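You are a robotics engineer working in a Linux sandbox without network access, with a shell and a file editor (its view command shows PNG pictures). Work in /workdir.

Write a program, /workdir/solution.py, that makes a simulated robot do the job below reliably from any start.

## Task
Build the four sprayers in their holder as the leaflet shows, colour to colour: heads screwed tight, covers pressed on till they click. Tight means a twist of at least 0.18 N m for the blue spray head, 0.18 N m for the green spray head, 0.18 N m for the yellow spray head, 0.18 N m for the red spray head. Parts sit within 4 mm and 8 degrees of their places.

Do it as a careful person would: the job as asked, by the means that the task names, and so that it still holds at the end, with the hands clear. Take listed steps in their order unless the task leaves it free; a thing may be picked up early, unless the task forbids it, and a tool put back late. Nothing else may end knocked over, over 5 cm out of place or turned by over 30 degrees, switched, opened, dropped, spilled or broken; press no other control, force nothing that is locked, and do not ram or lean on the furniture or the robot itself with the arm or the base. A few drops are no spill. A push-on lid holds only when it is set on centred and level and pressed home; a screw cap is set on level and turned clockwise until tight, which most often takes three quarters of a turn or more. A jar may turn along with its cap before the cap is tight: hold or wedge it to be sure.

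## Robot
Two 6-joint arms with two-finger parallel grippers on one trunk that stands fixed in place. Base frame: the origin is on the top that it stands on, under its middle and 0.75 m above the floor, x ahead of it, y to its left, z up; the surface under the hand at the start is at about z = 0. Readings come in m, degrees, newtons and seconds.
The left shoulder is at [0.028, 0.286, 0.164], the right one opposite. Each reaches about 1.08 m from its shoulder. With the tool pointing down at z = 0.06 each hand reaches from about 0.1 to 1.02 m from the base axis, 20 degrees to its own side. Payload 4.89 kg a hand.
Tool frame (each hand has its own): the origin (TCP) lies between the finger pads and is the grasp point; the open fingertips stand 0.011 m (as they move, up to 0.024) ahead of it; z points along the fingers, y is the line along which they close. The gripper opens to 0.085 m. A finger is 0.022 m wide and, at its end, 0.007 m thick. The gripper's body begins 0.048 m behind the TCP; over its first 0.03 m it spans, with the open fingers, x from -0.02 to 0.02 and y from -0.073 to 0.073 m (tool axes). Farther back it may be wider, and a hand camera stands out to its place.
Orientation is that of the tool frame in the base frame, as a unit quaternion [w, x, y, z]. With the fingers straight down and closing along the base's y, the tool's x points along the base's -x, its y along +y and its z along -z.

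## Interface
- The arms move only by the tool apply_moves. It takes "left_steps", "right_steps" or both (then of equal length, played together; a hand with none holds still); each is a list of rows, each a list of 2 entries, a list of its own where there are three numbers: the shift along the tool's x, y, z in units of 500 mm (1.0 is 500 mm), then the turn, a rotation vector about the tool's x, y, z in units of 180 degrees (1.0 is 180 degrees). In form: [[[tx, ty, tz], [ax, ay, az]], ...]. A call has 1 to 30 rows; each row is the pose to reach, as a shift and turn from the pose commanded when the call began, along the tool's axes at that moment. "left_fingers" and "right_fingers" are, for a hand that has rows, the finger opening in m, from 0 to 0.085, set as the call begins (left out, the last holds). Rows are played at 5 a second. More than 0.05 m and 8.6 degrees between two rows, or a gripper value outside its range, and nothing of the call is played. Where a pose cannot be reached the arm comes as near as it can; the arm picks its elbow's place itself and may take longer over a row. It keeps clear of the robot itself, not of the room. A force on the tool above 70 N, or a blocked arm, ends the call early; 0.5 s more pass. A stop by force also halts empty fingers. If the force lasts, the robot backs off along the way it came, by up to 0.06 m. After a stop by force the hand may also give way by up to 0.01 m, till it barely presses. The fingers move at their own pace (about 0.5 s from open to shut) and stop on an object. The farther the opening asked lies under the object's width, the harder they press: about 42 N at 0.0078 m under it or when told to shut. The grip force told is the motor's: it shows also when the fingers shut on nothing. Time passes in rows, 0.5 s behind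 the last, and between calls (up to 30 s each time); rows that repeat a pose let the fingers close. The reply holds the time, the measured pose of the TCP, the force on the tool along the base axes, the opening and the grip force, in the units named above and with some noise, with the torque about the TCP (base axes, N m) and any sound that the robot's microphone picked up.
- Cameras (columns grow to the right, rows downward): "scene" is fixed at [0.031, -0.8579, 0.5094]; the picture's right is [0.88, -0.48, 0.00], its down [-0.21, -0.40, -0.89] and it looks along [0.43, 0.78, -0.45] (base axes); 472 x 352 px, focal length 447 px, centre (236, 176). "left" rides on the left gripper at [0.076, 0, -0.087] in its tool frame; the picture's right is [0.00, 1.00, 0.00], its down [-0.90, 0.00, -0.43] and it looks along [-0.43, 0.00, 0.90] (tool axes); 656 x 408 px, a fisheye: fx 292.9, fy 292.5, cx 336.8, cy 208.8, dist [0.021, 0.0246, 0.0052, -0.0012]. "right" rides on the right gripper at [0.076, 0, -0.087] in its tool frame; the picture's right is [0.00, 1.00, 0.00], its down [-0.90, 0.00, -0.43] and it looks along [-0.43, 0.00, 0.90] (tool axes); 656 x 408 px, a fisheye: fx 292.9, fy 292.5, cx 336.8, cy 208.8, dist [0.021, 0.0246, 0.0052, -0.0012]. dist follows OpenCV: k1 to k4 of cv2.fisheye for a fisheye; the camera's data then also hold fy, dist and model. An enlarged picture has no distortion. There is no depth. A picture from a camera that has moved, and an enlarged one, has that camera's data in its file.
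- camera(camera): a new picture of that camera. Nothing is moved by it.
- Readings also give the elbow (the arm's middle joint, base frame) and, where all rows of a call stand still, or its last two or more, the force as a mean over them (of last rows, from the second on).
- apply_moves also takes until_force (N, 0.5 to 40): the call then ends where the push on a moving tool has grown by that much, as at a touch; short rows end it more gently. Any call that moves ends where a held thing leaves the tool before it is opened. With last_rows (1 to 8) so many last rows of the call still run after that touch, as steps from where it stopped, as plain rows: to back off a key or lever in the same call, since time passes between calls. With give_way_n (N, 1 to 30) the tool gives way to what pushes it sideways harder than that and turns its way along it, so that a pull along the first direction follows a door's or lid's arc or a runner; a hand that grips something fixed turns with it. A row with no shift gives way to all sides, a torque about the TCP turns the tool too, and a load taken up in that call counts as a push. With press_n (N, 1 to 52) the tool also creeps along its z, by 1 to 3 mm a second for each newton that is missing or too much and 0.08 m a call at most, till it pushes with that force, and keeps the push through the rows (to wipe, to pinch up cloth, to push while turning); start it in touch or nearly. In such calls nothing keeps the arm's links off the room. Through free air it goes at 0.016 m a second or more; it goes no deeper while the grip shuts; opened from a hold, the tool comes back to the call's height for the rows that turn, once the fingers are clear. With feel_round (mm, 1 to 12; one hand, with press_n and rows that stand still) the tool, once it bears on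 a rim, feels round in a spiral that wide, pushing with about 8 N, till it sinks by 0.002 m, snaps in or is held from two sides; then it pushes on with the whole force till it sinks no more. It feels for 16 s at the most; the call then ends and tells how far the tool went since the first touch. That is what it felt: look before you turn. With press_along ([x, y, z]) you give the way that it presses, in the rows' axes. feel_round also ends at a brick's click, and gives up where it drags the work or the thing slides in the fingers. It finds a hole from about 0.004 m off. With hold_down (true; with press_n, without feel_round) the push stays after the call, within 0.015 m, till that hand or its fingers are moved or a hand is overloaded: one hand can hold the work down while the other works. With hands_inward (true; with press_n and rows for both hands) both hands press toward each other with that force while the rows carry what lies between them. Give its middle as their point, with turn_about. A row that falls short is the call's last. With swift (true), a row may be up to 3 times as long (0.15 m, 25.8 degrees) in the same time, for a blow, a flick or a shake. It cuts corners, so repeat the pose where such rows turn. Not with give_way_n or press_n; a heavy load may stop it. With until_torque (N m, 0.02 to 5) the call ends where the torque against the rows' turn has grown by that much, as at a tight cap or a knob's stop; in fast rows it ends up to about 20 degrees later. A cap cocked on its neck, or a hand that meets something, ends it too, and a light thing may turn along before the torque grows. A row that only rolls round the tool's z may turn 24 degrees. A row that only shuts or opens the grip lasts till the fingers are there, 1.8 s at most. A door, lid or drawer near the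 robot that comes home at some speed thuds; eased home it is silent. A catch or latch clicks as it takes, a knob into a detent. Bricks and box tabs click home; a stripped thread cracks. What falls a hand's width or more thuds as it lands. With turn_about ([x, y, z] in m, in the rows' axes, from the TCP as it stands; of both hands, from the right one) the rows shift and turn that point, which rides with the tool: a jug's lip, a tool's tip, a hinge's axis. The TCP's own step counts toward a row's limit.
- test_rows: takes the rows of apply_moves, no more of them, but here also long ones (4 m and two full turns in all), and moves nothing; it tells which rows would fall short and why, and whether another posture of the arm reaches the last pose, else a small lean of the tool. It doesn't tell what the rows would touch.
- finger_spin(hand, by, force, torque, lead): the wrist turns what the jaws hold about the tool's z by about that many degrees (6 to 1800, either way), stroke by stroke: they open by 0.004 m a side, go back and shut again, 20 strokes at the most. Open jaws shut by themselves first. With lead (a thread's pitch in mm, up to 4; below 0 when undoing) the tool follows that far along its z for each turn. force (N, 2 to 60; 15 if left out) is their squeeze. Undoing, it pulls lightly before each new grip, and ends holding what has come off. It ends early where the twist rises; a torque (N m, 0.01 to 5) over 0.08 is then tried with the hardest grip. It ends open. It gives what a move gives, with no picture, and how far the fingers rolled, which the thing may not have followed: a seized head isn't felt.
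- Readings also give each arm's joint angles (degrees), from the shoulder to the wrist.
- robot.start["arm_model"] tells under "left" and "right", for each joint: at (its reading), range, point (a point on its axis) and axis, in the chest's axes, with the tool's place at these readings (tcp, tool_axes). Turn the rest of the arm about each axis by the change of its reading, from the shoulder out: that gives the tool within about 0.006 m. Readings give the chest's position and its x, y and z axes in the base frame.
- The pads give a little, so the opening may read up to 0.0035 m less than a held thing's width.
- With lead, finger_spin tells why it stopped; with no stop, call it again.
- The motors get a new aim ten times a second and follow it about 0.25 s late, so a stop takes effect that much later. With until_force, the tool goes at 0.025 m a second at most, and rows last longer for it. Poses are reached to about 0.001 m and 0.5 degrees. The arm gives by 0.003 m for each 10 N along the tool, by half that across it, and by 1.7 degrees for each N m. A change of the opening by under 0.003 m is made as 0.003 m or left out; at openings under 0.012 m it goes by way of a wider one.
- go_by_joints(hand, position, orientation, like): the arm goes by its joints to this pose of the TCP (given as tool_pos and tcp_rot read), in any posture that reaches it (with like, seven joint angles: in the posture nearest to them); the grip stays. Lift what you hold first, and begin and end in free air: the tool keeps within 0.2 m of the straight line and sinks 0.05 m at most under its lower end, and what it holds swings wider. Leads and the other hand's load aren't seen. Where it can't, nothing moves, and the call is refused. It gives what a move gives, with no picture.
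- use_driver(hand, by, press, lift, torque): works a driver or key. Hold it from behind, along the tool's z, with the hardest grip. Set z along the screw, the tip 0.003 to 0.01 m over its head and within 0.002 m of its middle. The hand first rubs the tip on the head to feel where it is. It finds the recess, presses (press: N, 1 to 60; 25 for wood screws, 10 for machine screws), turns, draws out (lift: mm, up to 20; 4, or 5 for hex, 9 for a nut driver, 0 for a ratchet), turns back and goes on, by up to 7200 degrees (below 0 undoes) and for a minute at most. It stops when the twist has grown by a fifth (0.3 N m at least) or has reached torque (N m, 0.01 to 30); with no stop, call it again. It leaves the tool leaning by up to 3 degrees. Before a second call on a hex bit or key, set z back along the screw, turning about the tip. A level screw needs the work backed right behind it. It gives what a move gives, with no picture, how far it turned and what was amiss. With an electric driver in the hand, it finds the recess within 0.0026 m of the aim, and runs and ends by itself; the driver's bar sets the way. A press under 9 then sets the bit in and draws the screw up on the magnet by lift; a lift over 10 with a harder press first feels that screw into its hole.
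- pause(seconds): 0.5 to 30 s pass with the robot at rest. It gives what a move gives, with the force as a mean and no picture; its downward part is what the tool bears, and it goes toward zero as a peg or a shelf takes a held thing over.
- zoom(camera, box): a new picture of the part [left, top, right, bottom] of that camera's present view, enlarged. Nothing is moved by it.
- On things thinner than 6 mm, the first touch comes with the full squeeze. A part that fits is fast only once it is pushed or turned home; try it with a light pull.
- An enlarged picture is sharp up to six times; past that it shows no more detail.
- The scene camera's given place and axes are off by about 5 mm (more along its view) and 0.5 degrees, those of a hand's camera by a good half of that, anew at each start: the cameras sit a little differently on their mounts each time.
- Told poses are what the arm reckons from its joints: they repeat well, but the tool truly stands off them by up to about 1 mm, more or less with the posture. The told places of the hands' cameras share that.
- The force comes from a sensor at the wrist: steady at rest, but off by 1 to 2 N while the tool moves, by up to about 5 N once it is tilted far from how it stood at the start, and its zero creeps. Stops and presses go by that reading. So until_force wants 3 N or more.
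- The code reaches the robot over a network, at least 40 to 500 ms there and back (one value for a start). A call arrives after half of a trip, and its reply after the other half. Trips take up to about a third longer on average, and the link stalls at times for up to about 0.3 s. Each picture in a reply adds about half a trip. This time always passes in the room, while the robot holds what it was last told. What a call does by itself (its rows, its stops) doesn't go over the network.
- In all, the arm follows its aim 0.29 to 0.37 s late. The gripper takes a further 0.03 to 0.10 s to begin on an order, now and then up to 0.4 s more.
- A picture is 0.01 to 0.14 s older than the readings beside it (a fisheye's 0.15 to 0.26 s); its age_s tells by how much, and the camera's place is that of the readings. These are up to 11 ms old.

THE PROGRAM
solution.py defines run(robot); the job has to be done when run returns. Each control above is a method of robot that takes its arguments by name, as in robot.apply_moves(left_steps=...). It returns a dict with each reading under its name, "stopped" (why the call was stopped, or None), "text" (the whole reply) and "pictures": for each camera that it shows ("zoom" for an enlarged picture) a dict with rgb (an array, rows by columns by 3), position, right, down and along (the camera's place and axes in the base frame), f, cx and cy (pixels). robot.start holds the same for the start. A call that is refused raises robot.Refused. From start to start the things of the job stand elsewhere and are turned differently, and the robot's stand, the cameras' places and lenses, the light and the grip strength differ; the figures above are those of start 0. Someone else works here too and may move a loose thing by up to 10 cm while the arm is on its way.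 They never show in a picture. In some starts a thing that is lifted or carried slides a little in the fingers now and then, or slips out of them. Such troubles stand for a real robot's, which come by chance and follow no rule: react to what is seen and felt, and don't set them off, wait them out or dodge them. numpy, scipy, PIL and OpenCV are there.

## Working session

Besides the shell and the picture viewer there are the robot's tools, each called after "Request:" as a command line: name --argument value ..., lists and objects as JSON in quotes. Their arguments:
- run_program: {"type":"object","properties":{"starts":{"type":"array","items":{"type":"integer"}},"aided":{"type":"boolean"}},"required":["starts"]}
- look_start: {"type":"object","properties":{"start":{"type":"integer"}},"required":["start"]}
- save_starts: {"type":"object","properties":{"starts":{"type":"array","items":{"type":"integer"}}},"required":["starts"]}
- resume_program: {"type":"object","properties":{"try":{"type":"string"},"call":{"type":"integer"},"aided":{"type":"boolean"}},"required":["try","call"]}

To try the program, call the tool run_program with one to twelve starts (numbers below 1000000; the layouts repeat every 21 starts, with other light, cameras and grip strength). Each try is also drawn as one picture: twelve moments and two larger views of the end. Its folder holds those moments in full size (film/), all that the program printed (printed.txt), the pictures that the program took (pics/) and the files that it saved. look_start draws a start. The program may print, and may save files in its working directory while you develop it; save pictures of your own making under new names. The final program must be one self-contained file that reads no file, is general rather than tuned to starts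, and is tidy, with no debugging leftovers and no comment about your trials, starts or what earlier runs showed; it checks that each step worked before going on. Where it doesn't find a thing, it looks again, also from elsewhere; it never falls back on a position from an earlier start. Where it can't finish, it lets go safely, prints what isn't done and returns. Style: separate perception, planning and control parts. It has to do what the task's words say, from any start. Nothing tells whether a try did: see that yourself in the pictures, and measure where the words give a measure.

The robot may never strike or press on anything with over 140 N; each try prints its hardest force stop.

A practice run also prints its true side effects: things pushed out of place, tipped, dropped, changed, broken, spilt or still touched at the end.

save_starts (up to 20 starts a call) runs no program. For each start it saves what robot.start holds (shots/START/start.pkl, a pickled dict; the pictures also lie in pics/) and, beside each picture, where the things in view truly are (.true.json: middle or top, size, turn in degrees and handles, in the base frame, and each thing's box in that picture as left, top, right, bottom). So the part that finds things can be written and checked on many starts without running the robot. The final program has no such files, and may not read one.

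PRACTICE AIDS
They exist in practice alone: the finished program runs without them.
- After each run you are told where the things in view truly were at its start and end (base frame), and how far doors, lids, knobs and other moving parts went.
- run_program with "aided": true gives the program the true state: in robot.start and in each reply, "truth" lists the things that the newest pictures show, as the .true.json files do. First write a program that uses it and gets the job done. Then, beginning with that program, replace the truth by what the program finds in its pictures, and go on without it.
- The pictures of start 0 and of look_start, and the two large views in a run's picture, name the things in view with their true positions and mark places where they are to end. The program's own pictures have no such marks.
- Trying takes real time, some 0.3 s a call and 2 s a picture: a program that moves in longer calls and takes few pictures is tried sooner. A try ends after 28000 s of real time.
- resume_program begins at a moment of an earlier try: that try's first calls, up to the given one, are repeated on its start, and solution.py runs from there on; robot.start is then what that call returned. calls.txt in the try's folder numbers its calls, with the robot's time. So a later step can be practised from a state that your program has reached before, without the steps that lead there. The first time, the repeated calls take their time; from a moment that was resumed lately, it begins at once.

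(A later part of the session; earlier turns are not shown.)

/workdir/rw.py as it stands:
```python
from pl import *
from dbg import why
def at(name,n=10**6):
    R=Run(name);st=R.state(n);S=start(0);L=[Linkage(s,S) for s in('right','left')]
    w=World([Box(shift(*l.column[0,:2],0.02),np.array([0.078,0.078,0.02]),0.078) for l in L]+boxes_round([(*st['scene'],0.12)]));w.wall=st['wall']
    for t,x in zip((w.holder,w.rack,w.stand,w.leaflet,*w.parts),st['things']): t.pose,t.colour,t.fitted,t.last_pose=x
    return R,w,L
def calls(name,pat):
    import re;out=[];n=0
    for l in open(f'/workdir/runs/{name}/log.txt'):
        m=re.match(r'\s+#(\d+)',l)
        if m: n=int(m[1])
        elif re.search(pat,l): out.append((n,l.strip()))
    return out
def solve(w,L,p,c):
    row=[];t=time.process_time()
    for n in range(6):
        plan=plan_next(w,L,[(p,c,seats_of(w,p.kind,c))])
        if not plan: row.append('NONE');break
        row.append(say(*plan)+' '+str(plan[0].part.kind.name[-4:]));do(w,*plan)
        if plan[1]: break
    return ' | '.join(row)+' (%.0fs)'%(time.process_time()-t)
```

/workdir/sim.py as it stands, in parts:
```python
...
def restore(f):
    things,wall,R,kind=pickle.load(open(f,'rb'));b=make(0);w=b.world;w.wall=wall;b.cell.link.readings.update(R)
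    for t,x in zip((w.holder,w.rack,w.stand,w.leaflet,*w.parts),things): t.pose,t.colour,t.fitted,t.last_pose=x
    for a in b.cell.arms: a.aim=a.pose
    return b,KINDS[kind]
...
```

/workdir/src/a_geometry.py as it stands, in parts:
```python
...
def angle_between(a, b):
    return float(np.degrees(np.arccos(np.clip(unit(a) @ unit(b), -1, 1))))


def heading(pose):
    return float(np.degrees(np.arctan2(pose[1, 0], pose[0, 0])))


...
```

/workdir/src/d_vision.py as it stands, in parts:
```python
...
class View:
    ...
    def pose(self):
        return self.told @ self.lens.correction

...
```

```bash
cd /workdir && cat src/g2_transfer.py
```

```text
Grip = namedtuple("Grip", "tool width cost short")   # tool: the TCP's pose in the part's axes
Pick = namedtuple("Pick", "cost opening")
Transfer = namedtuple("Transfer", "cost linkage part grip opening goal release")
Drag = namedtuple("Drag", "linkage part tool way")   # tool: the TCP's pose from the part's middle

LEAST_GAP = 1.2 * MM
EASY = 6     # a transfer that costs less is not worth going round


@lru_cache(maxsize=None)
def grips(kind, fitting):
    """All the ways in which the hand fits round a part. Leaning fingers may take a flat part with their lower corners."""
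    found = []
    for pinch in kind.pinches + (() if fitting else kind.spares):
        width, along = pinch.width * MM, X if pinch.axis[2] else -Z
        square = shift(*np.multiply(pinch.point, MM))
        square[:3, :3] = np.c_[np.cross(pinch.axis, along), pinch.axis, along]
        spins, tilts = range(0, 360, 180 if kind.period else 15), range(-pinch.tilt, pinch.tilt + 1, 10)
        for spin, tilt, (rank, depth) in itertools.product(spins, tilts, enumerate(pinch.depths)):
            tool = square @ turn(Z, spin) @ turn(Y, tilt) @ shift(z=depth * MM - fingertip(width))
            lean = -tool[2, 0] * tool[2, 2]
            aside = np.sign(lean) * np.interp(abs(lean), (0.32, 0.49), (4, 8.5)) * MM
            grip = Grip(tool, width, pinch.cost + 0.7 * rank + abs(tilt) / 18 * fitting, pinch.short * MM * fitting)
            if kind is not TUBE or depth > 0 or abs(lean) > 0.3:
                found.append(grip)
            if kind in (RING, COVER) and abs(lean) > 0.3 and depth >= 0:
                found.append(grip._replace(tool=tool @ shift(aside), cost=grip.cost + 1))
    part = Obstacles(boxes_of(kind.shape, np.eye(4)))
    return [grip for grip in found if part.gap(carry_spheres(grip.tool, hand_with(grip.width + 3 * MM))[None])[0] > -0.3 * MM]


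def tightness(gap):
    return np.inf if gap < LEAST_GAP else 4 * max(1 - gap / 0.01, 0) ** 1.5


def run_of(pose, way):
    return np.array([shift(*way * share) @ pose for share in (0, 0.1, 0.25, 0.45, 0.7, 1)])


def way_out(part, pose):
    """The way from a grip at a pose up to where the fingertips are clear of the part."""
    across = pose[:3, 1]
    up = unit(Z - across * across[2])
    spheres = carry_spheres(pose, hand_with(0.0))
    depth = (carry(part.pose, part.kind.shape.corners) @ up).max() - (spheres[:, :3] @ up - spheres[:, 3]).min()
    return up * (depth + 0.012)


def clearing_height(world, part):
    """How high a part's underside has to be lifted to be well clear of what it stands in or lies among."""
    tops = [carry(thing.pose, solid.hull.corners)[:, 2].max() for thing in world.known if thing is not part
            for solid, box in zip(thing.kind.shape.solids, boxes_of(thing.kind.shape, thing.pose))
            if thing.kind is not LEAFLET and Obstacles([box]).gap(carry_spheres(part.pose, skin(part.kind))[None])[0] < 0.01]
    return max([0.015, part.corners[:, 2].min(), *tops]) + TRAVEL_GAP


def passage(kind, grip, pose, way):
    """How far the fingers have to be open to get past the rest of a part, on a way from their grip at a pose."""
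    part = Obstacles(boxes_of(kind.shape, pose @ inverse(grip.tool)))
    run = np.array([shift(*unit(way) * length) @ pose for length in np.linspace(0, 0.09, 11)])
    return next((width for width in np.arange(grip.width, 0.08, 6 * MM)
                 if part.gap(carry_spheres(run, hand_with(width + 3 * MM))).min() > -0.3 * MM), None)


def widest_opening(space, kind, grip, pose, way):
    """The best opening with which the empty hand comes to a grip or leaves it."""
    best, width = Pick(np.inf, 0.085), passage(kind, grip, pose, way)
    for cost, extra in ((0, 0.02), (0.7, 0.013), (2, 0.007)) if width else ():
        opening = min(width + extra, 0.085)
        if cost < best.cost and underside(pose, hand_with(opening)) > LEAST_GAP:
            best = min(best, Pick(cost + tightness(space.along(run_of(pose, way), hand_with(opening), -FAR)), opening))
    return best


def pick_cost(space, part, grip):
    """What it costs to take a part with a grip, and with which opening."""
    pose, hand = part.pose @ grip.tool, hand_with(grip.width)
    if underside(pose, hand) < LEAST_GAP:
        return Pick(np.inf, 0.085)
    coming = widest_opening(space, part.kind, grip, pose, way_out(part, pose))
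    if np.isinf(coming.cost):
        return coming
    leaving = 0.3 * tightness(space.along(run_of(pose, LIFT * Z), hand, -FAR))
    return Pick(coming.cost + leaving + space.crowding(pose), coming.opening)


def place_cost(space, kind, grip, pose, rise):
    """What it costs to set a part down with the tool at a pose, and how wide the fingers then open."""
    hand = hand_with(grip.width)
    if underside(pose, hand) < LEAST_GAP:
        return Pick(np.inf, 0.085)
    coming = 0.3 * tightness(space.along(run_of(pose, rise * Z), hand, -FAR))
    if np.isinf(coming):
        return Pick(np.inf, 0.085)
    leaving = widest_opening(space, kind, grip, pose, LIFT * Z)
    return Pick(coming + leaving.cost + space.crowding(pose), leaving.opening)


def winding_room(linkage, joints):
    """How far the wrist can still roll clockwise, as seen from above."""
    return linkage.HIGH[5] - 4 - joints[..., 5] * linkage.mirror[1]


def blockers(world, part, seat):
    """The loose parts that lie in a part's way onto a seat."""
    way = carry_spheres(run_of(seat, part.kind.rise * Z), skin(part.kind))
    return {other for other in world.loose if other is not part and np.linalg.norm((other.centre - seat[:3, 3])[:2]) < 0.12
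            and Obstacles(boxes_of(other.kind.shape, other.pose)).gap(way).min() < 0}


def plan_transfer(world, linkages, part, goals, fitting, without=(), useful=lambda goal: True, limit=np.inf):
    """The cheapest way to bring a part to one of some goals that is useful, with one grip, or None."""
    kind, goals, best = part.kind, np.array(goals), None
    worthwhile = lru_cache(maxsize=None)(lambda index: useful(goals[index]))
    usable = [grip for grip in grips(kind, fitting)
              if slant_of(part.pose @ grip.tool) < 62 and abs((part.pose @ grip.tool)[2, 1]) < 0.6]
    if not usable or not len(goals) or (fitting and blockers(world, part, goals[0]).difference(without)):
        return None
    tools, shorts = np.array([grip.tool for grip in usable]), np.array([shift(z=grip.short) for grip in usable])
    for linkage in linkages:
        space = Workspace(world, linkages, linkage, (part, *without))
        starts, ends = part.pose @ tools, shorts[:, None] @ goals @ tools[:, None]
        first, last = linkage.solve(starts)[:, None], linkage.solve(ends)
        costs = (np.array([grip.cost for grip in usable]) + space.effort(starts, np.inf))[:, None] + space.effort(ends)
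        costs += np.abs(first[..., 5] - last[..., 5]) / 250
        costs += 0 if fitting else 1.5 * np.linalg.norm((starts[:, None] - ends)[..., :3, 3], axis=-1)
        costs[slant_of(ends) > (kind.slant if fitting else 60) + 2] = np.nan
        if fitting and kind is HEAD:
            costs += np.where(winding_room(linkage, last) < 60, 4, 0)
        picks, places = {}, {}
        for k, goal in zip(*np.unravel_index(np.argsort(costs, None), costs.shape)):
            if not costs[k, goal] < limit:
                break
            if k not in picks:
                picks[k] = pick_cost(space, part, usable[k])
            if costs[k, goal] + picks[k].cost >= limit:
                continue
            key = (ends[k, goal].round(3) + 0.0).tobytes(), usable[k].width
            if key not in places:
                places[key] = place_cost(space, kind, usable[k], ends[k, goal], kind.rise - usable[k].short if fitting else LIFT)
            total = costs[k, goal] + picks[k].cost + places[key].cost
            if total < limit and worthwhile(goal):
                limit, best = total, Transfer(total, linkage, part, usable[k], picks[k].opening, goals[goal], places[key].opening)
    return best


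def probes(kind, tool, rings):
    """Offsets from a seat at which to try a part, likeliest first: it is less sure along the fingers' flats than across."""
    grid = [(i + j / 2, j * np.sqrt(0.75)) for i, j in itertools.product(range(-2 * rings, 2 * rings + 1), repeat=2)]
    grid = sorted(grid, key=lambda point: np.hypot(point[0], 1.4 * point[1]))[:3 * rings * (rings + 1) + 1]
    across = unit(tool[:3, 1] * [1, 1, 0])
    return kind.play * np.array(grid) @ [np.cross(across, Z), across]


def way_in(kind, seat, offset, end):
    """A part's poses on its way down to a height over its seat, close together where it may touch."""
    heights = [kind.entry + 0.01]
    while heights[-1] > end:
        near = min(abs(heights[-1] - level) for level in (kind.entry, kind.bears)) < 6 * MM
        heights.append(heights[-1] - (1.5 if near else 4.5) * MM)
    # A tube that hangs askew is guided by the neck once its tip is in, so the hand comes back to the middle.
    shares = np.minimum(np.divide(heights, kind.entry - 0.02), 1) if kind is TUBE else np.ones(len(heights))
    return [shift(*offset * share + height * Z) @ seat for height, share in zip(heights, shares)]


def plan_release(world, linkages, linkage, part, grip):
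    """The way to lay a part that is in the hand on a free spot, or None."""
    space = Workspace(world, linkages, linkage, (part,))
    for goals in layouts(part.kind, free_spots(world, part)):
        ends = np.array(goals).reshape(-1, 4, 4) @ grip.tool
        costs = space.effort(ends)
        for k in np.argsort(costs)[:np.isfinite(costs).sum()]:
            place = place_cost(space, part.kind, grip, ends[k], LIFT)
            if place.cost < 3:
                return Transfer(place.cost, linkage, part, grip, place.opening, goals[k], place.opening)
    return None


def twins(kind, pose):
    """The poses in which a kind looks as it does at the given one."""
    return [pose @ turn(Z, angle) for angle in np.arange(0, 360, kind.period or 15)]


def free_spots(world, part, count=8):
    """Places on the table, best first, that leave room round a part for the hand."""
    grid = np.stack(np.meshgrid(np.arange(0.14, 0.62, 0.02), np.arange(-0.5, 0.5, 0.02)), -1).reshape(-1, 2)
    reach = part.kind.shape.radius if part.kind is not BOTTLE else 0.04
    columns = balls(np.c_[grid, 0.01 + 0 * grid[:, 0]], np.c_[grid, 0.13 + 0 * grid[:, 0]], 4, reach + 0.015)
    gaps = Obstacles(scenery(world, (part,))).gap(columns)
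    scores = np.where(gaps > 0, gaps - 0.06 * np.linalg.norm(grid - [0.3, 0], axis=1), -np.inf)
    spots = []
    while len(spots) < count and np.isfinite(scores.max()):
        spots.append(grid[scores.argmax()])
        scores[np.linalg.norm(grid - spots[-1], axis=1) < 0.1] = -np.inf
    return spots


def layouts(kind, spots):
    """For each way in which a kind can be laid down, the handiest first, its poses on some spots."""
    return [[shift(*spot) @ resting(kind.shape, down, yaw) for spot in spots for yaw in range(0, 360, 30)]
            for down in kind.rests[kind is TUBE:]]


def rank_of(part):
    """Which of the ways in which it can be laid down a part lies nearest to."""
    downs = -np.array(twins(part.kind, part.pose))[:, 2, :3]
    return (downs @ np.transpose(part.kind.rests[part.kind is TUBE:])).max(0).argmax()


def plan_detour(world, linkages, part, seats, limit=np.inf, without=()):
    """The way to lay a part on a free spot from which it can be fitted for less than a limit, or be turned further; or None."""
    if blockers(world, part, seats[0]).difference(without):
        return None
    rests = layouts(part.kind, free_spots(world, part))[:1 if part.pose[2, 2] > 0.99 else None]

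    def leads_on(rank, pose):
        trial, gone = Thing(part.kind, part.colour, pose), (part, *without)
        return (plan_transfer(world, linkages, trial, seats, True, gone, limit=limit) or np.isinf(limit)
                and any(plan_transfer(world, linkages, trial, goals, False, gone, limit=2 * EASY) for goals in rests[:rank]))

    options, now = [(goals, {"useful": partial(leads_on, rank)}) for rank, goals in enumerate(rests)], rank_of(part)
    options[now:now] = [(goals, {"limit": 2 * EASY}) for goals in rests[:now] if np.isinf(limit)]   # any handier lie is a gain
    return next(filter(None, (plan_transfer(world, linkages, part, goals, False, without, **terms) for goals, terms in options)), None)


def plan_clearing(world, linkages, part, seats):
    """The way to move aside a loose part that keeps the hand from a part or that from its seat, or None."""
    def distance(other):
        return np.linalg.norm(other.centre - part.centre)

    near = {other for other in world.loose if other is not part and distance(other) < 0.16}
    near = sorted(near | blockers(world, part, seats[0]), key=distance)
    for gone in [[other] for other in near] + [near] * (len(near) > 1):
        if plan_transfer(world, linkages, part, seats, True, gone) or plan_detour(world, linkages, part, seats, without=gone):
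            for other in gone:
                spots = [spot for spot in free_spots(world, other, 12) if np.linalg.norm(spot - part.centre[:2]) > 0.18]
                for goals in layouts(other.kind, spots):
                    if transfer := plan_transfer(world, linkages, other, goals, False):
                        return transfer
    return None


def touches(part):
    """Tool poses, from a part's middle, at which the shut fingertips lie on its top."""
    corners = part.corners - part.centre
    height = corners[:, 2].max()
    points = np.r_[[height * Z], corners[corners[:, 2] > height - 2 * MM] * [0.65, 0.65, 1]]
    points = points[np.unique(np.round(points[:, :2] / 0.012), axis=0, return_index=True)[1]]
    leans = ([turn(Y, lean) @ shift(11 * MM * np.sign(lean)) for lean in range(-45, 46, 15)]
             + [turn(X, lean) @ shift(0, -7 * MM * np.sign(lean)) for lean in (-40, -20, 20, 40)])
    return np.array([pointing_down(*point, yaw) @ lean @ shift(z=-fingertip(0.0))
                     for point in points for yaw in range(0, 360, 15) for lean in leans])


def plan_drag(world, linkages, part, seats):
    """The way to draw a part, with the shut fingertips on it, to a place where a grip suits it; or None."""
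    hand, others, tools = hand_with(0.0), Obstacles(scenery(world, (part,))), touches(part)
    starts, choices = shift(*part.centre) @ tools, []
    for space in (Workspace(world, linkages, linkage, (part,)) for linkage in linkages):
        for k, cost in enumerate(space.effort(starts, np.inf)):
            if np.isfinite(cost) and np.isfinite(cost := cost + tightness(space.along(run_of(starts[k], LIFT * Z), hand, -FAR) - 2 * MM)):
                choices.append((cost + space.crowding(starts[k]), space, k))
    choices = sorted((choice for choice in choices if np.isfinite(choice[0])), key=lambda choice: choice[0])[:60]
    ways = [length * turn(Z, angle)[:3, 0] for length in (0.05, 0.09) for angle in range(0, 360, 15)]
    gaps = [others.gap(carry_spheres(run_of(shift(z=4 * MM) @ part.pose, way), skin(part.kind))) for way in ways]
    for way, gap in sorted(zip(ways, gaps), key=lambda entry: np.linalg.norm(entry[0]) / 4 - entry[1][-1]):
        if gap.min() > min(gap[0], 2 * MM) - 0.5 * MM:
            trial = Thing(part.kind, part.colour, shift(*way) @ part.pose)
            drag = next((Drag(space.linkage, part, tools[k], way) for _, space, k in choices
                         if space.along(run_of(starts[k], way), hand, -FAR) > 3 * MM), None)
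            if drag and (plan_transfer(world, linkages, trial, seats, True, (part,))
                         or plan_detour(world, linkages, trial, seats, without=(part,))):
                return drag
    return None


def plan_next(world, linkages, tasks):
    """The best next transfer for some tasks (part, colour, seats) and, if it fits a part, the colour; or None."""
    cost, best = np.inf, None
    for part, colour, seats in tasks:
        if transfer := plan_transfer(world, linkages, part, seats, True, limit=cost):
            cost, best = transfer.cost, (transfer, colour)
            if cost < EASY + 4 * (part.pose[2, 2] < 0.5):
                return best
    tasks = {part: seats for part, _, seats in tasks}.items()
    for task in tasks:
        transfer = plan_detour(world, linkages, *task, cost - 3)
        if transfer and transfer.cost < cost - 3:
            return transfer, None
    return best


def plan_vantage(world, linkages, point, eyes):
    """An arm and a tool pose that give a good view of a point against the table, away from some earlier camera places."""
    poses = np.array([pointing_down(*point[:2], 0.34, yaw) @ shift(back, side) for yaw in range(0, 360, 30)
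                      for back in (-0.1, 0.03, 0.14) for side in (-0.15, 0, 0.15)])
    cameras = poses[:, :3] @ [0.076, 0, -0.087, 1]
    sights = balls(cameras, point + (point - cameras) * point[2] / (cameras - point)[:, 2:], 14, 0.03)
    costs = np.abs(np.linalg.norm((cameras - point)[:, :2], axis=1) - 0.12) * 10
    for eye in eyes:
        costs[np.linalg.norm(cameras - eye, axis=1) < 0.14] += 10
    best = np.inf, None, None
    for linkage in linkages:
        joints = linkage.solve(poses)
        valid = np.isfinite(joints[:, 0])
        if valid.any():
            joints, space = joints[valid], Workspace(world, linkages, linkage)
            gaps = [sphere_gap(sights[valid], spheres) for spheres in (*linkage.spheres(joints)[:2], linkage.column, space.other.column)]
            total = (costs[valid] + linkage.strain(joints) + np.abs(joints[:, 5]) / 300 + np.linalg.norm(point - linkage.column[-1, :3])
                     - 100 * np.minimum(np.min(gaps, axis=0), 0))
            total[space.gaps(joints, hand_with(0.085)) < TRAVEL_GAP] = np.inf
            if total.min() < best[0]:
                best = total.min(), linkage, poses[valid][total.argmin()]
    return best[1:]
```

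```bash
cd /workdir && cat > t.py <<'E'
from sim import *
b,kind=restore('tmp/snap_18_618_6.pkl');w=b.world
np.set_printoptions(suppress=True,linewidth=160)
for t in (w.holder,w.rack,w.stand,w.leaflet,*w.parts):
    if t.pose is not None: print(f'{str(t):22}',(t.centre*1000).round(),'head',round(heading(t.pose)),'tilt',round(angle_between(t.pose[:3,2],Z)),t.fitted)
print(w.wall)
E
OMP_NUM_THREADS=1 python t.py
```

```text
holder                 [345. -20.  20.] head -90 tilt 0 False
tube rack              [ 370. -331.   29.] head 0 tilt 0 False
head stand             [370. 304.  12.] head 0 tilt 0 False
leaflet                [598. -21. 130.] head 0 tilt 0 False
blue bottle            [344. 145.  79.] head 90 tilt 0 True
green bottle           [345.  35.  79.] head 90 tilt 0 True
yellow bottle          [ 583. -370.   73.] head 162 tilt 0 False
red bottle             [ 345. -184.   79.] head 90 tilt 0 True
blue neck ring         [268.  40.   6.] head 0 tilt 0 False
green neck ring        [ 165. -339.    6.] head -15 tilt 0 False
yellow neck ring       [313. -75.  30.] head 46 tilt 83 False
red neck ring          [ 152. -167.    6.] head 0 tilt 0 False
dip tube               [ 266. -331.   83.] head 0 tilt 0 False
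dip tube               [ 300. -500.    8.] head 180 tilt 86 False
dip tube               [ 402. -331.   83.] head 0 tilt 0 False
dip tube               [ 335. -330.   83.] head 32 tilt 0 False
blue spray head        [429. 199.  29.] head -157 tilt 0 False
green spray head       [138.  45.  29.] head -99 tilt 0 False
yellow spray head      [170. 240.  29.] head -41 tilt 0 False
red spray head         [445. 434.  29.] head -35 tilt 0 False
blue pump cover        [253. 104.   8.] head 5 tilt 0 False
green pump cover       [283. 417.   8.] head 75 tilt 0 False
yellow pump cover      [271. 207.   8.] head 144 tilt 0 False
red pump cover         [ 456. -260.    8.] head 158 tilt 0 False
0.5926500645698383
```

Request:
run_program --starts '[241,242,243,244,245,246,247,248,249,250]'

```text
start 241: the program ran to its end; ended at 1424 s after 628 calls; force stops 0; side effects: none; picture: runs/059_start241/film.png
truly, at the start (base frame, m): blue label bottle middle [0.439, -0.169, 0.073], turned 10.0 degrees; blue neck ring middle [0.107, -0.105, 0.006], turned 61.0 degrees; dip tube middle [0.267, -0.38, 0.083], turned -90.0 degrees; green label bottle middle [0.479, 0.184, 0.073], turned 162.0 degrees; green neck ring middle [0.279, -0.231, 0.006], turned 140.0 degrees; dip tube middle [0.336, -0.38, 0.083], turned -90.0 degrees; yellow label bottle middle [0.473, -0.472, 0.073], turned -132.0 degrees; yellow neck ring middle [0.27, -0.002, 0.006], turned -19.0 degrees; dip tube middle [0.403, -0.38, 0.083], turned -90.0 degrees; red label bottle middle [0.443, 0.026, 0.073], turned -127.0 degrees; red neck ring middle [0.172, 0.0, 0.006], turned -108.0 degrees; dip tube middle [0.472, -0.38, 0.083], turned -90.0 degrees; blue spray head middle [0.103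, 0.173, 0.029], turned -93.0 degrees; blue pump cover middle [0.218, -0.079, 0.008], turned 13.0 degrees; green spray head middle [0.251, 0.158, 0.029], turned -43.0 degrees; green pump cover middle [0.137, 0.076, 0.008], turned 84.0 degrees
truly, at the end (base frame, m): blue label bottle middle [0.345, 0.095, 0.079], turned 88.0 degrees; blue neck ring middle [0.345, 0.096, 0.128], turned 123.0 degrees; dip tube middle [0.345, 0.095, 0.091], turned -54.0 degrees; green label bottle middle [0.345, -0.015, 0.079], turned 88.0 degrees; green neck ring middle [0.346, -0.016, 0.128], turned 162.0 degrees; dip tube middle [0.345, -0.125, 0.091], turned -56.0 degrees; yellow label bottle middle [0.345, -0.125, 0.079], turned -92.0 degrees; yellow neck ring middle [0.345, -0.125, 0.128], turned -84.0 degrees; dip tube middle [0.345, -0.234, 0.091], turned -65.0 degrees; red label bottle middle [0.345, -0.235, 0.079], turned -92.0 degrees; red neck ring middle [0.346, -0.234, 0.128], turned -131.0 degrees; dip tube middle [0.345, -0.015, 0.091], turned -41.0 degrees; blue spray head middle [0.345, 0.084, 0.163], turned -87.0 degrees; blue pump cover middle [0.345, 0.091, 0.189], turned 93.0 degrees; green spray head middle [0.345, -0.026, 0.163], turned -88.0 degrees; green pump cover middle [0.345, -0.019, 0.189], turned 92.0 degrees
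Setback: the red pump cover has slipped.
All four sprayers are built.
calls 628 cpu 202

start 242: the program ran to its end; ended at 1293 s after 615 calls; force stops 0; side effects: none; picture: runs/059_start242/film.png
truly, at the start (base frame, m): blue label bottle middle [0.381, -0.451, 0.073], turned -75.0 degrees; blue neck ring middle [0.201, -0.024, 0.006], turned 31.0 degrees; dip tube middle [0.217, -0.38, 0.083], turned -90.0 degrees; green label bottle middle [0.372, 0.02, 0.073], turned 173.0 degrees; green neck ring middle [0.07, -0.161, 0.006], turned 47.0 degrees; dip tube middle [0.286, -0.38, 0.083], turned -90.0 degrees; yellow label bottle middle [0.391, -0.304, 0.073], turned 31.0 degrees; yellow neck ring middle [0.076, -0.082, 0.006], turned 155.0 degrees; dip tube middle [0.353, -0.38, 0.083], turned -90.0 degrees; red label bottle middle [0.381, -0.145, 0.073], turned 115.0 degrees; red neck ring middle [0.135, -0.003, 0.006], turned 176.0 degrees; dip tube middle [0.422, -0.38, 0.083], turned -90.0 degrees; blue spray head middle [0.302, 0.364, 0.029], turned -90.0 degrees; blue pump cover middle [0.458, 0.347, 0.008], turned 90.0 degrees; green spray head middle [0.166, 0.3, 0.032], turned 159.0 degrees; green pump cover middle [0.392, 0.144, 0.008], turned 110.0 degrees
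truly, at the end (base frame, m): blue label bottle middle [0.295, 0.095, 0.079], turned 88.0 degrees; blue neck ring middle [0.296, 0.096, 0.128], turned 60.0 degrees; dip tube middle [0.295, 0.095, 0.091], turned -134.0 degrees; green label bottle middle [0.295, -0.015, 0.079], turned 88.0 degrees; green neck ring middle [0.295, -0.015, 0.128], turned 88.0 degrees; dip tube middle [0.295, -0.125, 0.091], turned -46.0 degrees; yellow label bottle middle [0.295, -0.125, 0.079], turned 88.0 degrees; yellow neck ring middle [0.295, -0.124, 0.128], turned -73.0 degrees; dip tube middle [0.295, -0.235, 0.091], turned -62.0 degrees; red label bottle middle [0.295, -0.235, 0.079], turned 88.0 degrees; red neck ring middle [0.296, -0.235, 0.128], turned -102.0 degrees; dip tube middle [0.295, -0.015, 0.091], turned -90.0 degrees; blue spray head middle [0.295, 0.084, 0.163], turned -88.0 degrees; blue pump cover middle [0.295, 0.091, 0.189], turned 92.0 degrees; green spray head middle [0.295, -0.026, 0.163], turned -88.0 degrees; green pump cover middle [0.295, -0.019, 0.189], turned 92.0 degrees
Setback: the green neck ring has slipped.
While clearing the left hand: the green neck ring has slipped.
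Setback: the dip tube has slipped.
Setback: the blue pump cover lies the other way round.
Setback: the blue pump cover lies the other way round.
All four sprayers are built.
calls 615 cpu 158

start 243: the program ran to its end; ended at 1298 s after 608 calls; force stops 0; side effects: none; picture: runs/059_start243/film.png
truly, at the start (base frame, m): blue label bottle middle [0.204, -0.139, 0.073], turned -100.0 degrees; blue neck ring middle [0.408, -0.225, 0.006], turned 84.0 degrees; dip tube middle [0.217, -0.33, 0.083], turned -90.0 degrees; green label bottle middle [0.472, 0.238, 0.073], turned -178.0 degrees; green neck ring middle [0.206, -0.232, 0.006], turned 121.0 degrees; dip tube middle [0.286, -0.33, 0.083], turned -90.0 degrees; yellow label bottle middle [0.093, -0.191, 0.073], turned -6.0 degrees; yellow neck ring middle [0.216, -0.065, 0.006], turned -75.0 degrees; dip tube middle [0.353, -0.33, 0.083], turned -90.0 degrees; red label bottle middle [0.368, 0.106, 0.073], turned 173.0 degrees; red neck ring middle [0.12, 0.017, 0.006], turned -48.0 degrees; dip tube middle [0.422, -0.331, 0.083], turned -90.0 degrees; blue spray head middle [0.1, 0.271, 0.029], turned 81.0 degrees; blue pump cover middle [0.38, 0.172, 0.008], turned -2.0 degrees; green spray head middle [0.24, 0.435, 0.029], turned -76.0 degrees; yellow spray head middle [0.379, 0.407, 0.029], turned 7.0 degrees
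truly, at the end (base frame, m): blue label bottle middle [0.295, 0.145, 0.079], turned -91.0 degrees; blue neck ring middle [0.296, 0.144, 0.128], turned 114.0 degrees; green label bottle middle [0.295, 0.035, 0.079], turned 88.0 degrees; green neck ring middle [0.296, 0.036, 0.128], turned 144.0 degrees; dip tube middle [0.295, 0.035, 0.091], turned -80.0 degrees; yellow label bottle middle [0.295, -0.075, 0.079], turned 88.0 degrees; yellow neck ring middle [0.296, -0.074, 0.128], turned -21.0 degrees; dip tube middle [0.296, -0.185, 0.091], turned -100.0 degrees; red label bottle middle [0.295, -0.185, 0.079], turned 89.0 degrees; red neck ring middle [0.297, -0.185, 0.128], turned -87.0 degrees; dip tube middle [0.294, -0.075, 0.091], turned -45.0 degrees; blue spray head middle [0.295, 0.134, 0.163], turned -89.0 degrees; blue pump cover middle [0.295, 0.141, 0.189], turned -89.0 degrees; green spray head middle [0.295, 0.024, 0.163], turned -89.0 degrees; green pump cover middle [0.295, 0.031, 0.189], turned 91.0 degrees; yellow spray head middle [0.295, -0.086, 0.163], turned -89.0 degrees
All four sprayers are built.
calls 608 cpu 153

start 244: the program ran to its end; ended at 1291 s after 563 calls; force stops 0; side effects: none; picture: runs/059_start244/film.png
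truly, at the start (base frame, m): blue label bottle middle [0.405, 0.077, 0.073], turned 17.0 degrees; blue neck ring middle [0.224, 0.013, 0.006], turned -167.0 degrees; dip tube middle [0.217, -0.23, 0.083], turned -90.0 degrees; green label bottle middle [0.275, 0.507, 0.073], turned -178.0 degrees; green neck ring middle [0.048, -0.192, 0.006], turned -70.0 degrees; dip tube middle [0.286, -0.23, 0.083], turned -90.0 degrees; yellow label bottle middle [0.163, -0.096, 0.073], turned 175.0 degrees; yellow neck ring middle [0.101, 0.114, 0.006], turned 67.0 degrees; dip tube middle [0.353, -0.23, 0.083], turned -90.0 degrees; red label bottle middle [0.381, 0.254, 0.073], turned 1.0 degrees; red neck ring middle [0.325, -0.326, 0.006], turned -25.0 degrees; dip tube middle [0.422, -0.231, 0.083], turned -90.0 degrees; blue spray head middle [0.514, 0.366, 0.029], turned -107.0 degrees; blue pump cover middle [0.231, 0.343, 0.008], turned 17.0 degrees; green spray head middle [0.406, 0.172, 0.029], turned -153.0 degrees; green pump cover middle [0.059, 0.228, 0.008], turned -80.0 degrees
truly, at the end (base frame, m): blue label bottle middle [0.295, 0.245, 0.079], turned 88.0 degrees; blue neck ring middle [0.296, 0.244, 0.128], turned 126.0 degrees; green label bottle middle [0.295, 0.135, 0.079], turned 88.0 degrees; green neck ring middle [0.295, 0.135, 0.128], turned -35.0 degrees; dip tube middle [0.295, 0.025, 0.091], turned -79.0 degrees; yellow label bottle middle [0.295, 0.025, 0.079], turned -92.0 degrees; yellow neck ring middle [0.295, 0.025, 0.128], turned 17.0 degrees; red label bottle middle [0.295, -0.085, 0.079], turned -92.0 degrees; red neck ring middle [0.295, -0.083, 0.128], turned -16.0 degrees; blue spray head middle [0.295, 0.234, 0.163],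 turned -93.0 degrees; blue pump cover middle [0.295, 0.241, 0.189], turned 87.0 degrees; green spray head middle [0.295, 0.124, 0.163], turned -89.0 degrees; green pump cover middle [0.295, 0.131, 0.189], turned -89.0 degrees; yellow spray head middle [0.295, 0.014, 0.163], turned -89.0 degrees; yellow pump cover middle [0.295, 0.021, 0.189], turned 91.0 degrees; red spray head middle [0.295, -0.096, 0.163], turned -88.0 degrees
Setback: the green spray head does not show where it was seen.
All four sprayers are built.
calls 563 cpu 135

start 245: the program ran to its end; ended at 1394 s after 576 calls; force stops 0; side effects: none; picture: runs/059_start245/film.png
truly, at the start (base frame, m): blue label bottle middle [0.613, -0.38, 0.073], turned -161.0 degrees; blue neck ring middle [0.23, -0.037, 0.006], turned 3.0 degrees; dip tube middle [0.267, -0.38, 0.083], turned -90.0 degrees; green label bottle middle [0.556, 0.29, 0.073], turned -87.0 degrees; green neck ring middle [0.292, -0.47, 0.006], turned -153.0 degrees; dip tube middle [0.336, -0.38, 0.083], turned -90.0 degrees; yellow label bottle middle [0.417, -0.166, 0.073], turned -50.0 degrees; yellow neck ring middle [0.164, -0.377, 0.006], turned 162.0 degrees; dip tube middle [0.403, -0.38, 0.083], turned -90.0 degrees; red label bottle middle [0.444, -0.026, 0.073], turned -104.0 degrees; red neck ring middle [0.278, -0.215, 0.006], turned 66.0 degrees; dip tube middle [0.472, -0.38, 0.083], turned -90.0 degrees; blue spray head middle [0.171, 0.275, 0.029], turned 174.0 degrees; blue pump cover middle [0.238, 0.111, 0.008], turned -123.0 degrees; green spray head middle [0.433, 0.377, 0.029], turned -74.0 degrees; green pump cover middle [0.155, 0.048, 0.008], turned 87.0 degrees
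truly, at the end (base frame, m): blue label bottle middle [0.345, 0.095, 0.079], turned -92.0 degrees; blue neck ring middle [0.345, 0.096, 0.128], turned 28.0 degrees; dip tube middle [0.345, 0.094, 0.091], turned -51.0 degrees; green label bottle middle [0.345, -0.015, 0.079], turned -92.0 degrees; green neck ring middle [0.344, -0.015, 0.128], turned 155.0 degrees; dip tube middle [0.345, -0.124, 0.091], turned -42.0 degrees; yellow label bottle middle [0.345, -0.125, 0.079], turned -91.0 degrees; yellow neck ring middle [0.346, -0.124, 0.128], turned -168.0 degrees; dip tube middle [0.345, -0.235, 0.091], turned -75.0 degrees; red label bottle middle [0.345, -0.235, 0.079], turned -92.0 degrees; red neck ring middle [0.346, -0.235, 0.128], turned 137.0 degrees; dip tube middle [0.345, -0.015, 0.091], turned -40.0 degrees; blue spray head middle [0.345, 0.084, 0.163], turned -88.0 degrees; blue pump cover middle [0.345, 0.091, 0.189], turned -88.0 degrees; green spray head middle [0.345, -0.026, 0.163], turned -89.0 degrees; green pump cover middle [0.345, -0.019, 0.189], turned 91.0 degrees
Setback: the blue spray head does not show where it was seen.
All four sprayers are built.
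calls 576 cpu 144

start 246: the program ran to its end; ended at 1392 s after 624 calls; force stops 0; side effects: none; picture: runs/059_start246/film.png
truly, at the start (base frame, m): blue label bottle middle [0.325, -0.247, 0.073], turned -140.0 degrees; blue neck ring middle [0.318, -0.169, 0.006], turned 96.0 degrees; dip tube middle [0.167, -0.33, 0.083], turned -90.0 degrees; green label bottle middle [0.354, 0.139, 0.073], turned 8.0 degrees; green neck ring middle [0.254, -0.41, 0.006], turned 146.0 degrees; dip tube middle [0.236, -0.33, 0.083], turned -90.0 degrees; yellow label bottle middle [0.346, -0.009, 0.073], turned 53.0 degrees; yellow neck ring middle [0.118, -0.031, 0.006], turned 22.0 degrees; dip tube middle [0.303, -0.33, 0.083], turned -90.0 degrees; red label bottle middle [0.352, -0.096, 0.073], turned 142.0 degrees; red neck ring middle [0.324, -0.41, 0.006], turned 98.0 degrees; dip tube middle [0.372, -0.33, 0.083], turned -90.0 degrees; blue spray head middle [0.205, 0.423, 0.029], turned 62.0 degrees; blue pump cover middle [-0.019, 0.223, 0.008], turned -119.0 degrees; green spray head middle [0.176, 0.212, 0.03], turned 165.0 degrees; green pump cover middle [0.364, 0.227, 0.008], turned 138.0 degrees
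truly, at the end (base frame, m): blue label bottle middle [0.245, 0.145, 0.079], turned -92.0 degrees; blue neck ring middle [0.244, 0.145, 0.128], turned 113.0 degrees; green label bottle middle [0.245, 0.035, 0.079], turned 88.0 degrees; green neck ring middle [0.246, 0.037, 0.128], turned 163.0 degrees; dip tube middle [0.245, -0.184, 0.091], turned -89.0 degrees; yellow label bottle middle [0.245, -0.075, 0.079], turned 88.0 degrees; yellow neck ring middle [0.246, -0.074, 0.128], turned 35.0 degrees; dip tube middle [0.245, 0.035, 0.091], turned -88.0 degrees; red label bottle middle [0.245, -0.185, 0.079], turned 89.0 degrees; red neck ring middle [0.247, -0.186, 0.128], turned 125.0 degrees; dip tube middle [0.245, -0.075, 0.091], turned -53.0 degrees; blue spray head middle [0.245, 0.134, 0.163], turned -89.0 degrees; blue pump cover middle [0.245, 0.141, 0.189], turned -90.0 degrees; green spray head middle [0.245, 0.024, 0.163], turned -89.0 degrees; green pump cover middle [0.245, 0.031, 0.189], turned 91.0 degrees; yellow spray head middle [0.244, -0.086, 0.163], turned -92.0 degrees
All four sprayers are built.
calls 624 cpu 152

start 247: the program ran to its end; ended at 1472 s after 712 calls; force stops 0; side effects: none; picture: runs/059_start247/film.png
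truly, at the start (base frame, m): blue label bottle middle [0.403, -0.073, 0.073], turned -41.0 degrees; blue neck ring middle [0.148, -0.15, 0.006], turned -58.0 degrees; dip tube middle [0.217, -0.33, 0.083], turned -90.0 degrees; green label bottle middle [0.35, 0.23, 0.073], turned -65.0 degrees; green neck ring middle [0.396, -0.197, 0.006], turned 103.0 degrees; dip tube middle [0.286, -0.33, 0.083], turned -90.0 degrees; yellow label bottle middle [0.261, -0.424, 0.073], turned -103.0 degrees; yellow neck ring middle [0.207, -0.049, 0.006], turned -168.0 degrees; dip tube middle [0.353, -0.33, 0.083], turned -90.0 degrees; red label bottle middle [0.412, 0.017, 0.073], turned 150.0 degrees; red neck ring middle [0.147, -0.236, 0.006], turned -123.0 degrees; dip tube middle [0.422, -0.33, 0.083], turned -90.0 degrees; blue spray head middle [0.205, 0.047, 0.029], turned 82.0 degrees; blue pump cover middle [0.137, -0.055, 0.008], turned -55.0 degrees; green spray head middle [0.063, 0.166, 0.029], turned -23.0 degrees; green pump cover middle [0.046, -0.078, 0.008], turned -176.0 degrees
truly, at the end (base frame, m): blue label bottle middle [0.295, 0.145, 0.079], turned -92.0 degrees; blue neck ring middle [0.295, 0.145, 0.128], turned -19.0 degrees; dip tube middle [0.295, 0.145, 0.091], turned -57.0 degrees; green label bottle middle [0.295, 0.034, 0.079], turned -91.0 degrees; green neck ring middle [0.297, 0.035, 0.128], turned 119.0 degrees; dip tube middle [0.296, 0.034, 0.091], turned -69.0 degrees; yellow label bottle middle [0.295, -0.075, 0.079], turned -92.0 degrees; yellow neck ring middle [0.295, -0.074, 0.128], turned -127.0 degrees; dip tube middle [0.295, -0.185, 0.091], turned -97.0 degrees; red label bottle middle [0.295, -0.185, 0.079],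 turned 88.0 degrees; red neck ring middle [0.296, -0.185, 0.128], turned -105.0 degrees; dip tube middle [0.295, -0.075, 0.091], turned -56.0 degrees; blue spray head middle [0.295, 0.134, 0.163], turned -89.0 degrees; blue pump cover middle [0.295, 0.141, 0.189], turned -89.0 degrees; green spray head middle [0.296, 0.023, 0.163], turned -88.0 degrees; green pump cover middle [0.296, 0.03, 0.189], turned -88.0 degrees
Setback: the way to the red spray head is no longer free.
Setback: the yellow spray head does not show where it was seen.
Setback: the way to the yellow spray head is no longer free.
Setback: the green pump cover has slipped.
All four sprayers are built.
calls 712 cpu 189

start 248: the program ran to its end; ended at 1409 s after 568 calls; force stops 0; side effects: none; picture: runs/059_start248/film.png
truly, at the start (base frame, m): blue label bottle middle [0.454, -0.078, 0.073], turned 172.0 degrees; blue neck ring middle [0.266, -0.174, 0.006], turned 17.0 degrees; dip tube middle [0.267, -0.38, 0.083], turned -90.0 degrees; green label bottle middle [0.145, 0.106, 0.073], turned -58.0 degrees; green neck ring middle [0.475, -0.204, 0.006], turned -90.0 degrees; dip tube middle [0.336, -0.38, 0.083], turned -90.0 degrees; yellow label bottle middle [0.4, -0.471, 0.073], turned -166.0 degrees; yellow neck ring middle [0.231, -0.095, 0.006], turned -123.0 degrees; dip tube middle [0.403, -0.38, 0.083], turned -90.0 degrees; red label bottle middle [0.411, -0.233, 0.073], turned 86.0 degrees; red neck ring middle [0.261, -0.279, 0.006], turned -149.0 degrees; dip tube middle [0.472, -0.381, 0.083], turned -90.0 degrees; blue spray head middle [0.407, 0.401, 0.029], turned -160.0 degrees; blue pump cover middle [0.463, 0.098, 0.008], turned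 -177.0 degrees; green spray head middle [0.149, 0.25, 0.029], turned -78.0 degrees; green pump cover middle [0.307, 0.323, 0.008], turned 171.0 degrees
truly, at the end (base frame, m): blue label bottle middle [0.345, 0.095, 0.079], turned -92.0 degrees; blue neck ring middle [0.346, 0.094, 0.128], turned 106.0 degrees; dip tube middle [0.344, 0.095, 0.091], turned -56.0 degrees; green label bottle middle [0.345, -0.015, 0.079], turned -92.0 degrees; green neck ring middle [0.346, -0.014, 0.128], turned -61.0 degrees; dip tube middle [0.345, -0.125, 0.091], turned -51.0 degrees; yellow label bottle middle [0.345, -0.125, 0.079], turned -92.0 degrees; yellow neck ring middle [0.346, -0.124, 0.128], turned -125.0 degrees; dip tube middle [0.345, -0.234, 0.091], turned -70.0 degrees; red label bottle middle [0.345, -0.235, 0.079], turned 88.0 degrees; red neck ring middle [0.346, -0.235, 0.128], turned -110.0 degrees; dip tube middle [0.345, -0.015, 0.091], turned -51.0 degrees; blue spray head middle [0.345, 0.084, 0.163], turned -88.0 degrees; blue pump cover middle [0.345, 0.091, 0.189], turned -89.0 degrees; green spray head middle [0.345, -0.026, 0.163], turned -89.0 degrees; green pump cover middle [0.345, -0.019, 0.189], turned 91.0 degrees
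All four sprayers are built.
calls 568 cpu 100

start 249: the program ran to its end; ended at 1271 s after 532 calls; force stops 0; side effects: none; picture: runs/059_start249/film.png
truly, at the start (base frame, m): blue label bottle middle [0.418, -0.046, 0.073], turned 124.0 degrees; blue neck ring middle [0.268, 0.04, 0.006], turned -135.0 degrees; dip tube middle [0.267, -0.33, 0.083], turned -90.0 degrees; green label bottle middle [0.458, 0.11, 0.073], turned 53.0 degrees; green neck ring middle [0.166, -0.339, 0.006], turned 13.0 degrees; dip tube middle [0.336, -0.329, 0.083], turned -92.0 degrees; yellow label bottle middle [0.583, -0.37, 0.073], turned 162.0 degrees; yellow neck ring middle [0.198, -0.272, 0.006], turned -158.0 degrees; dip tube middle [0.403, -0.33, 0.083], turned -90.0 degrees; red label bottle middle [0.245, -0.151, 0.073], turned -99.0 degrees; red neck ring middle [0.151, -0.166, 0.006], turned 35.0 degrees; dip tube middle [0.472, -0.33, 0.083], turned -90.0 degrees; blue spray head middle [0.43, 0.2, 0.029], turned -157.0 degrees; blue pump cover middle [0.253, 0.104, 0.008], turned 5.0 degrees; green spray head middle [0.138, 0.045, 0.029], turned -99.0 degrees; green pump cover middle [0.283, 0.419, 0.008], turned 75.0 degrees
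truly, at the end (base frame, m): blue label bottle middle [0.345, 0.145, 0.079], turned 88.0 degrees; blue neck ring middle [0.347, 0.145, 0.128], turned 161.0 degrees; dip tube middle [0.345, 0.145, 0.091], turned -44.0 degrees; green label bottle middle [0.345, 0.035, 0.079], turned 88.0 degrees; green neck ring middle [0.344, 0.035, 0.128], turned 52.0 degrees; dip tube middle [0.345, -0.185, 0.091], turned -96.0 degrees; yellow label bottle middle [0.345, -0.075, 0.079], turned -92.0 degrees; yellow neck ring middle [0.344, -0.075, 0.128], turned -142.0 degrees; dip tube middle [0.345, -0.075, 0.091], turned -57.0 degrees; red label bottle middle [0.345, -0.185, 0.079], turned -92.0 degrees; red neck ring middle [0.346, -0.185, 0.128], turned 56.0 degrees; dip tube middle [0.345, 0.035, 0.091], turned -43.0 degrees; blue spray head middle [0.346, 0.134, 0.163], turned -87.0 degrees; blue pump cover middle [0.345, 0.141, 0.189], turned -87.0 degrees; green spray head middle [0.345, 0.024, 0.163], turned -89.0 degrees; green pump cover middle [0.345, 0.031, 0.189], turned 91.0 degrees
All four sprayers are built.
calls 532 cpu 96

start 250: the program ran to its end; ended at 1276 s after 577 calls; force stops 0; side effects: none; picture: runs/059_start250/film.png
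truly, at the start (base frame, m): blue label bottle middle [0.415, 0.03, 0.073], turned 116.0 degrees; blue neck ring middle [0.414, -0.087, 0.006], turned 120.0 degrees; dip tube middle [0.267, -0.18, 0.083], turned -90.0 degrees; green label bottle middle [0.433, 0.262, 0.073], turned -98.0 degrees; green neck ring middle [0.179, 0.16, 0.006], turned -57.0 degrees; dip tube middle [0.336, -0.18, 0.083], turned -90.0 degrees; yellow label bottle middle [0.548, -0.201, 0.073], turned 8.0 degrees; yellow neck ring middle [0.268, 0.098, 0.006], turned 17.0 degrees; dip tube middle [0.403, -0.18, 0.083], turned -90.0 degrees; red label bottle middle [0.418, 0.18, 0.073], turned -31.0 degrees; red neck ring middle [0.319, -0.304, 0.006], turned 111.0 degrees; dip tube middle [0.472, -0.181, 0.083], turned -90.0 degrees; blue spray head middle [0.337, 0.517, 0.031], turned -120.0 degrees; blue pump cover middle [0.168, 0.564, 0.008], turned 151.0 degrees; green spray head middle [0.232, 0.339, 0.029], turned -85.0 degrees; green pump cover middle [0.22, -0.028, 0.008], turned 59.0 degrees
truly, at the end (base frame, m): blue label bottle middle [0.345, 0.295, 0.079], turned 88.0 degrees; blue neck ring middle [0.345, 0.296, 0.128], turned -165.0 degrees; green label bottle middle [0.345, 0.185, 0.079], turned -92.0 degrees; green neck ring middle [0.344, 0.184, 0.128], turned -74.0 degrees; yellow label bottle middle [0.345, 0.075, 0.079], turned 88.0 degrees; yellow neck ring middle [0.345, 0.075, 0.128], turned 63.0 degrees; dip tube middle [0.345, 0.074, 0.091], turned -89.0 degrees; red label bottle middle [0.345, -0.035, 0.079], turned -92.0 degrees; red neck ring middle [0.345, -0.035, 0.128], turned 127.0 degrees; dip tube middle [0.345, -0.036, 0.091], turned -73.0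 degrees; blue spray head middle [0.345, 0.284, 0.163], turned -90.0 degrees; blue pump cover middle [0.345, 0.291, 0.189], turned 90.0 degrees; green spray head middle [0.345, 0.174, 0.163], turned -89.0 degrees; green pump cover middle [0.345, 0.181, 0.189], turned 91.0 degrees; yellow spray head middle [0.345, 0.064, 0.163], turned -88.0 degrees; yellow pump cover middle [0.345, 0.071, 0.189], turned -88.0 degrees
All four sprayers are built.
calls 577 cpu 150
```

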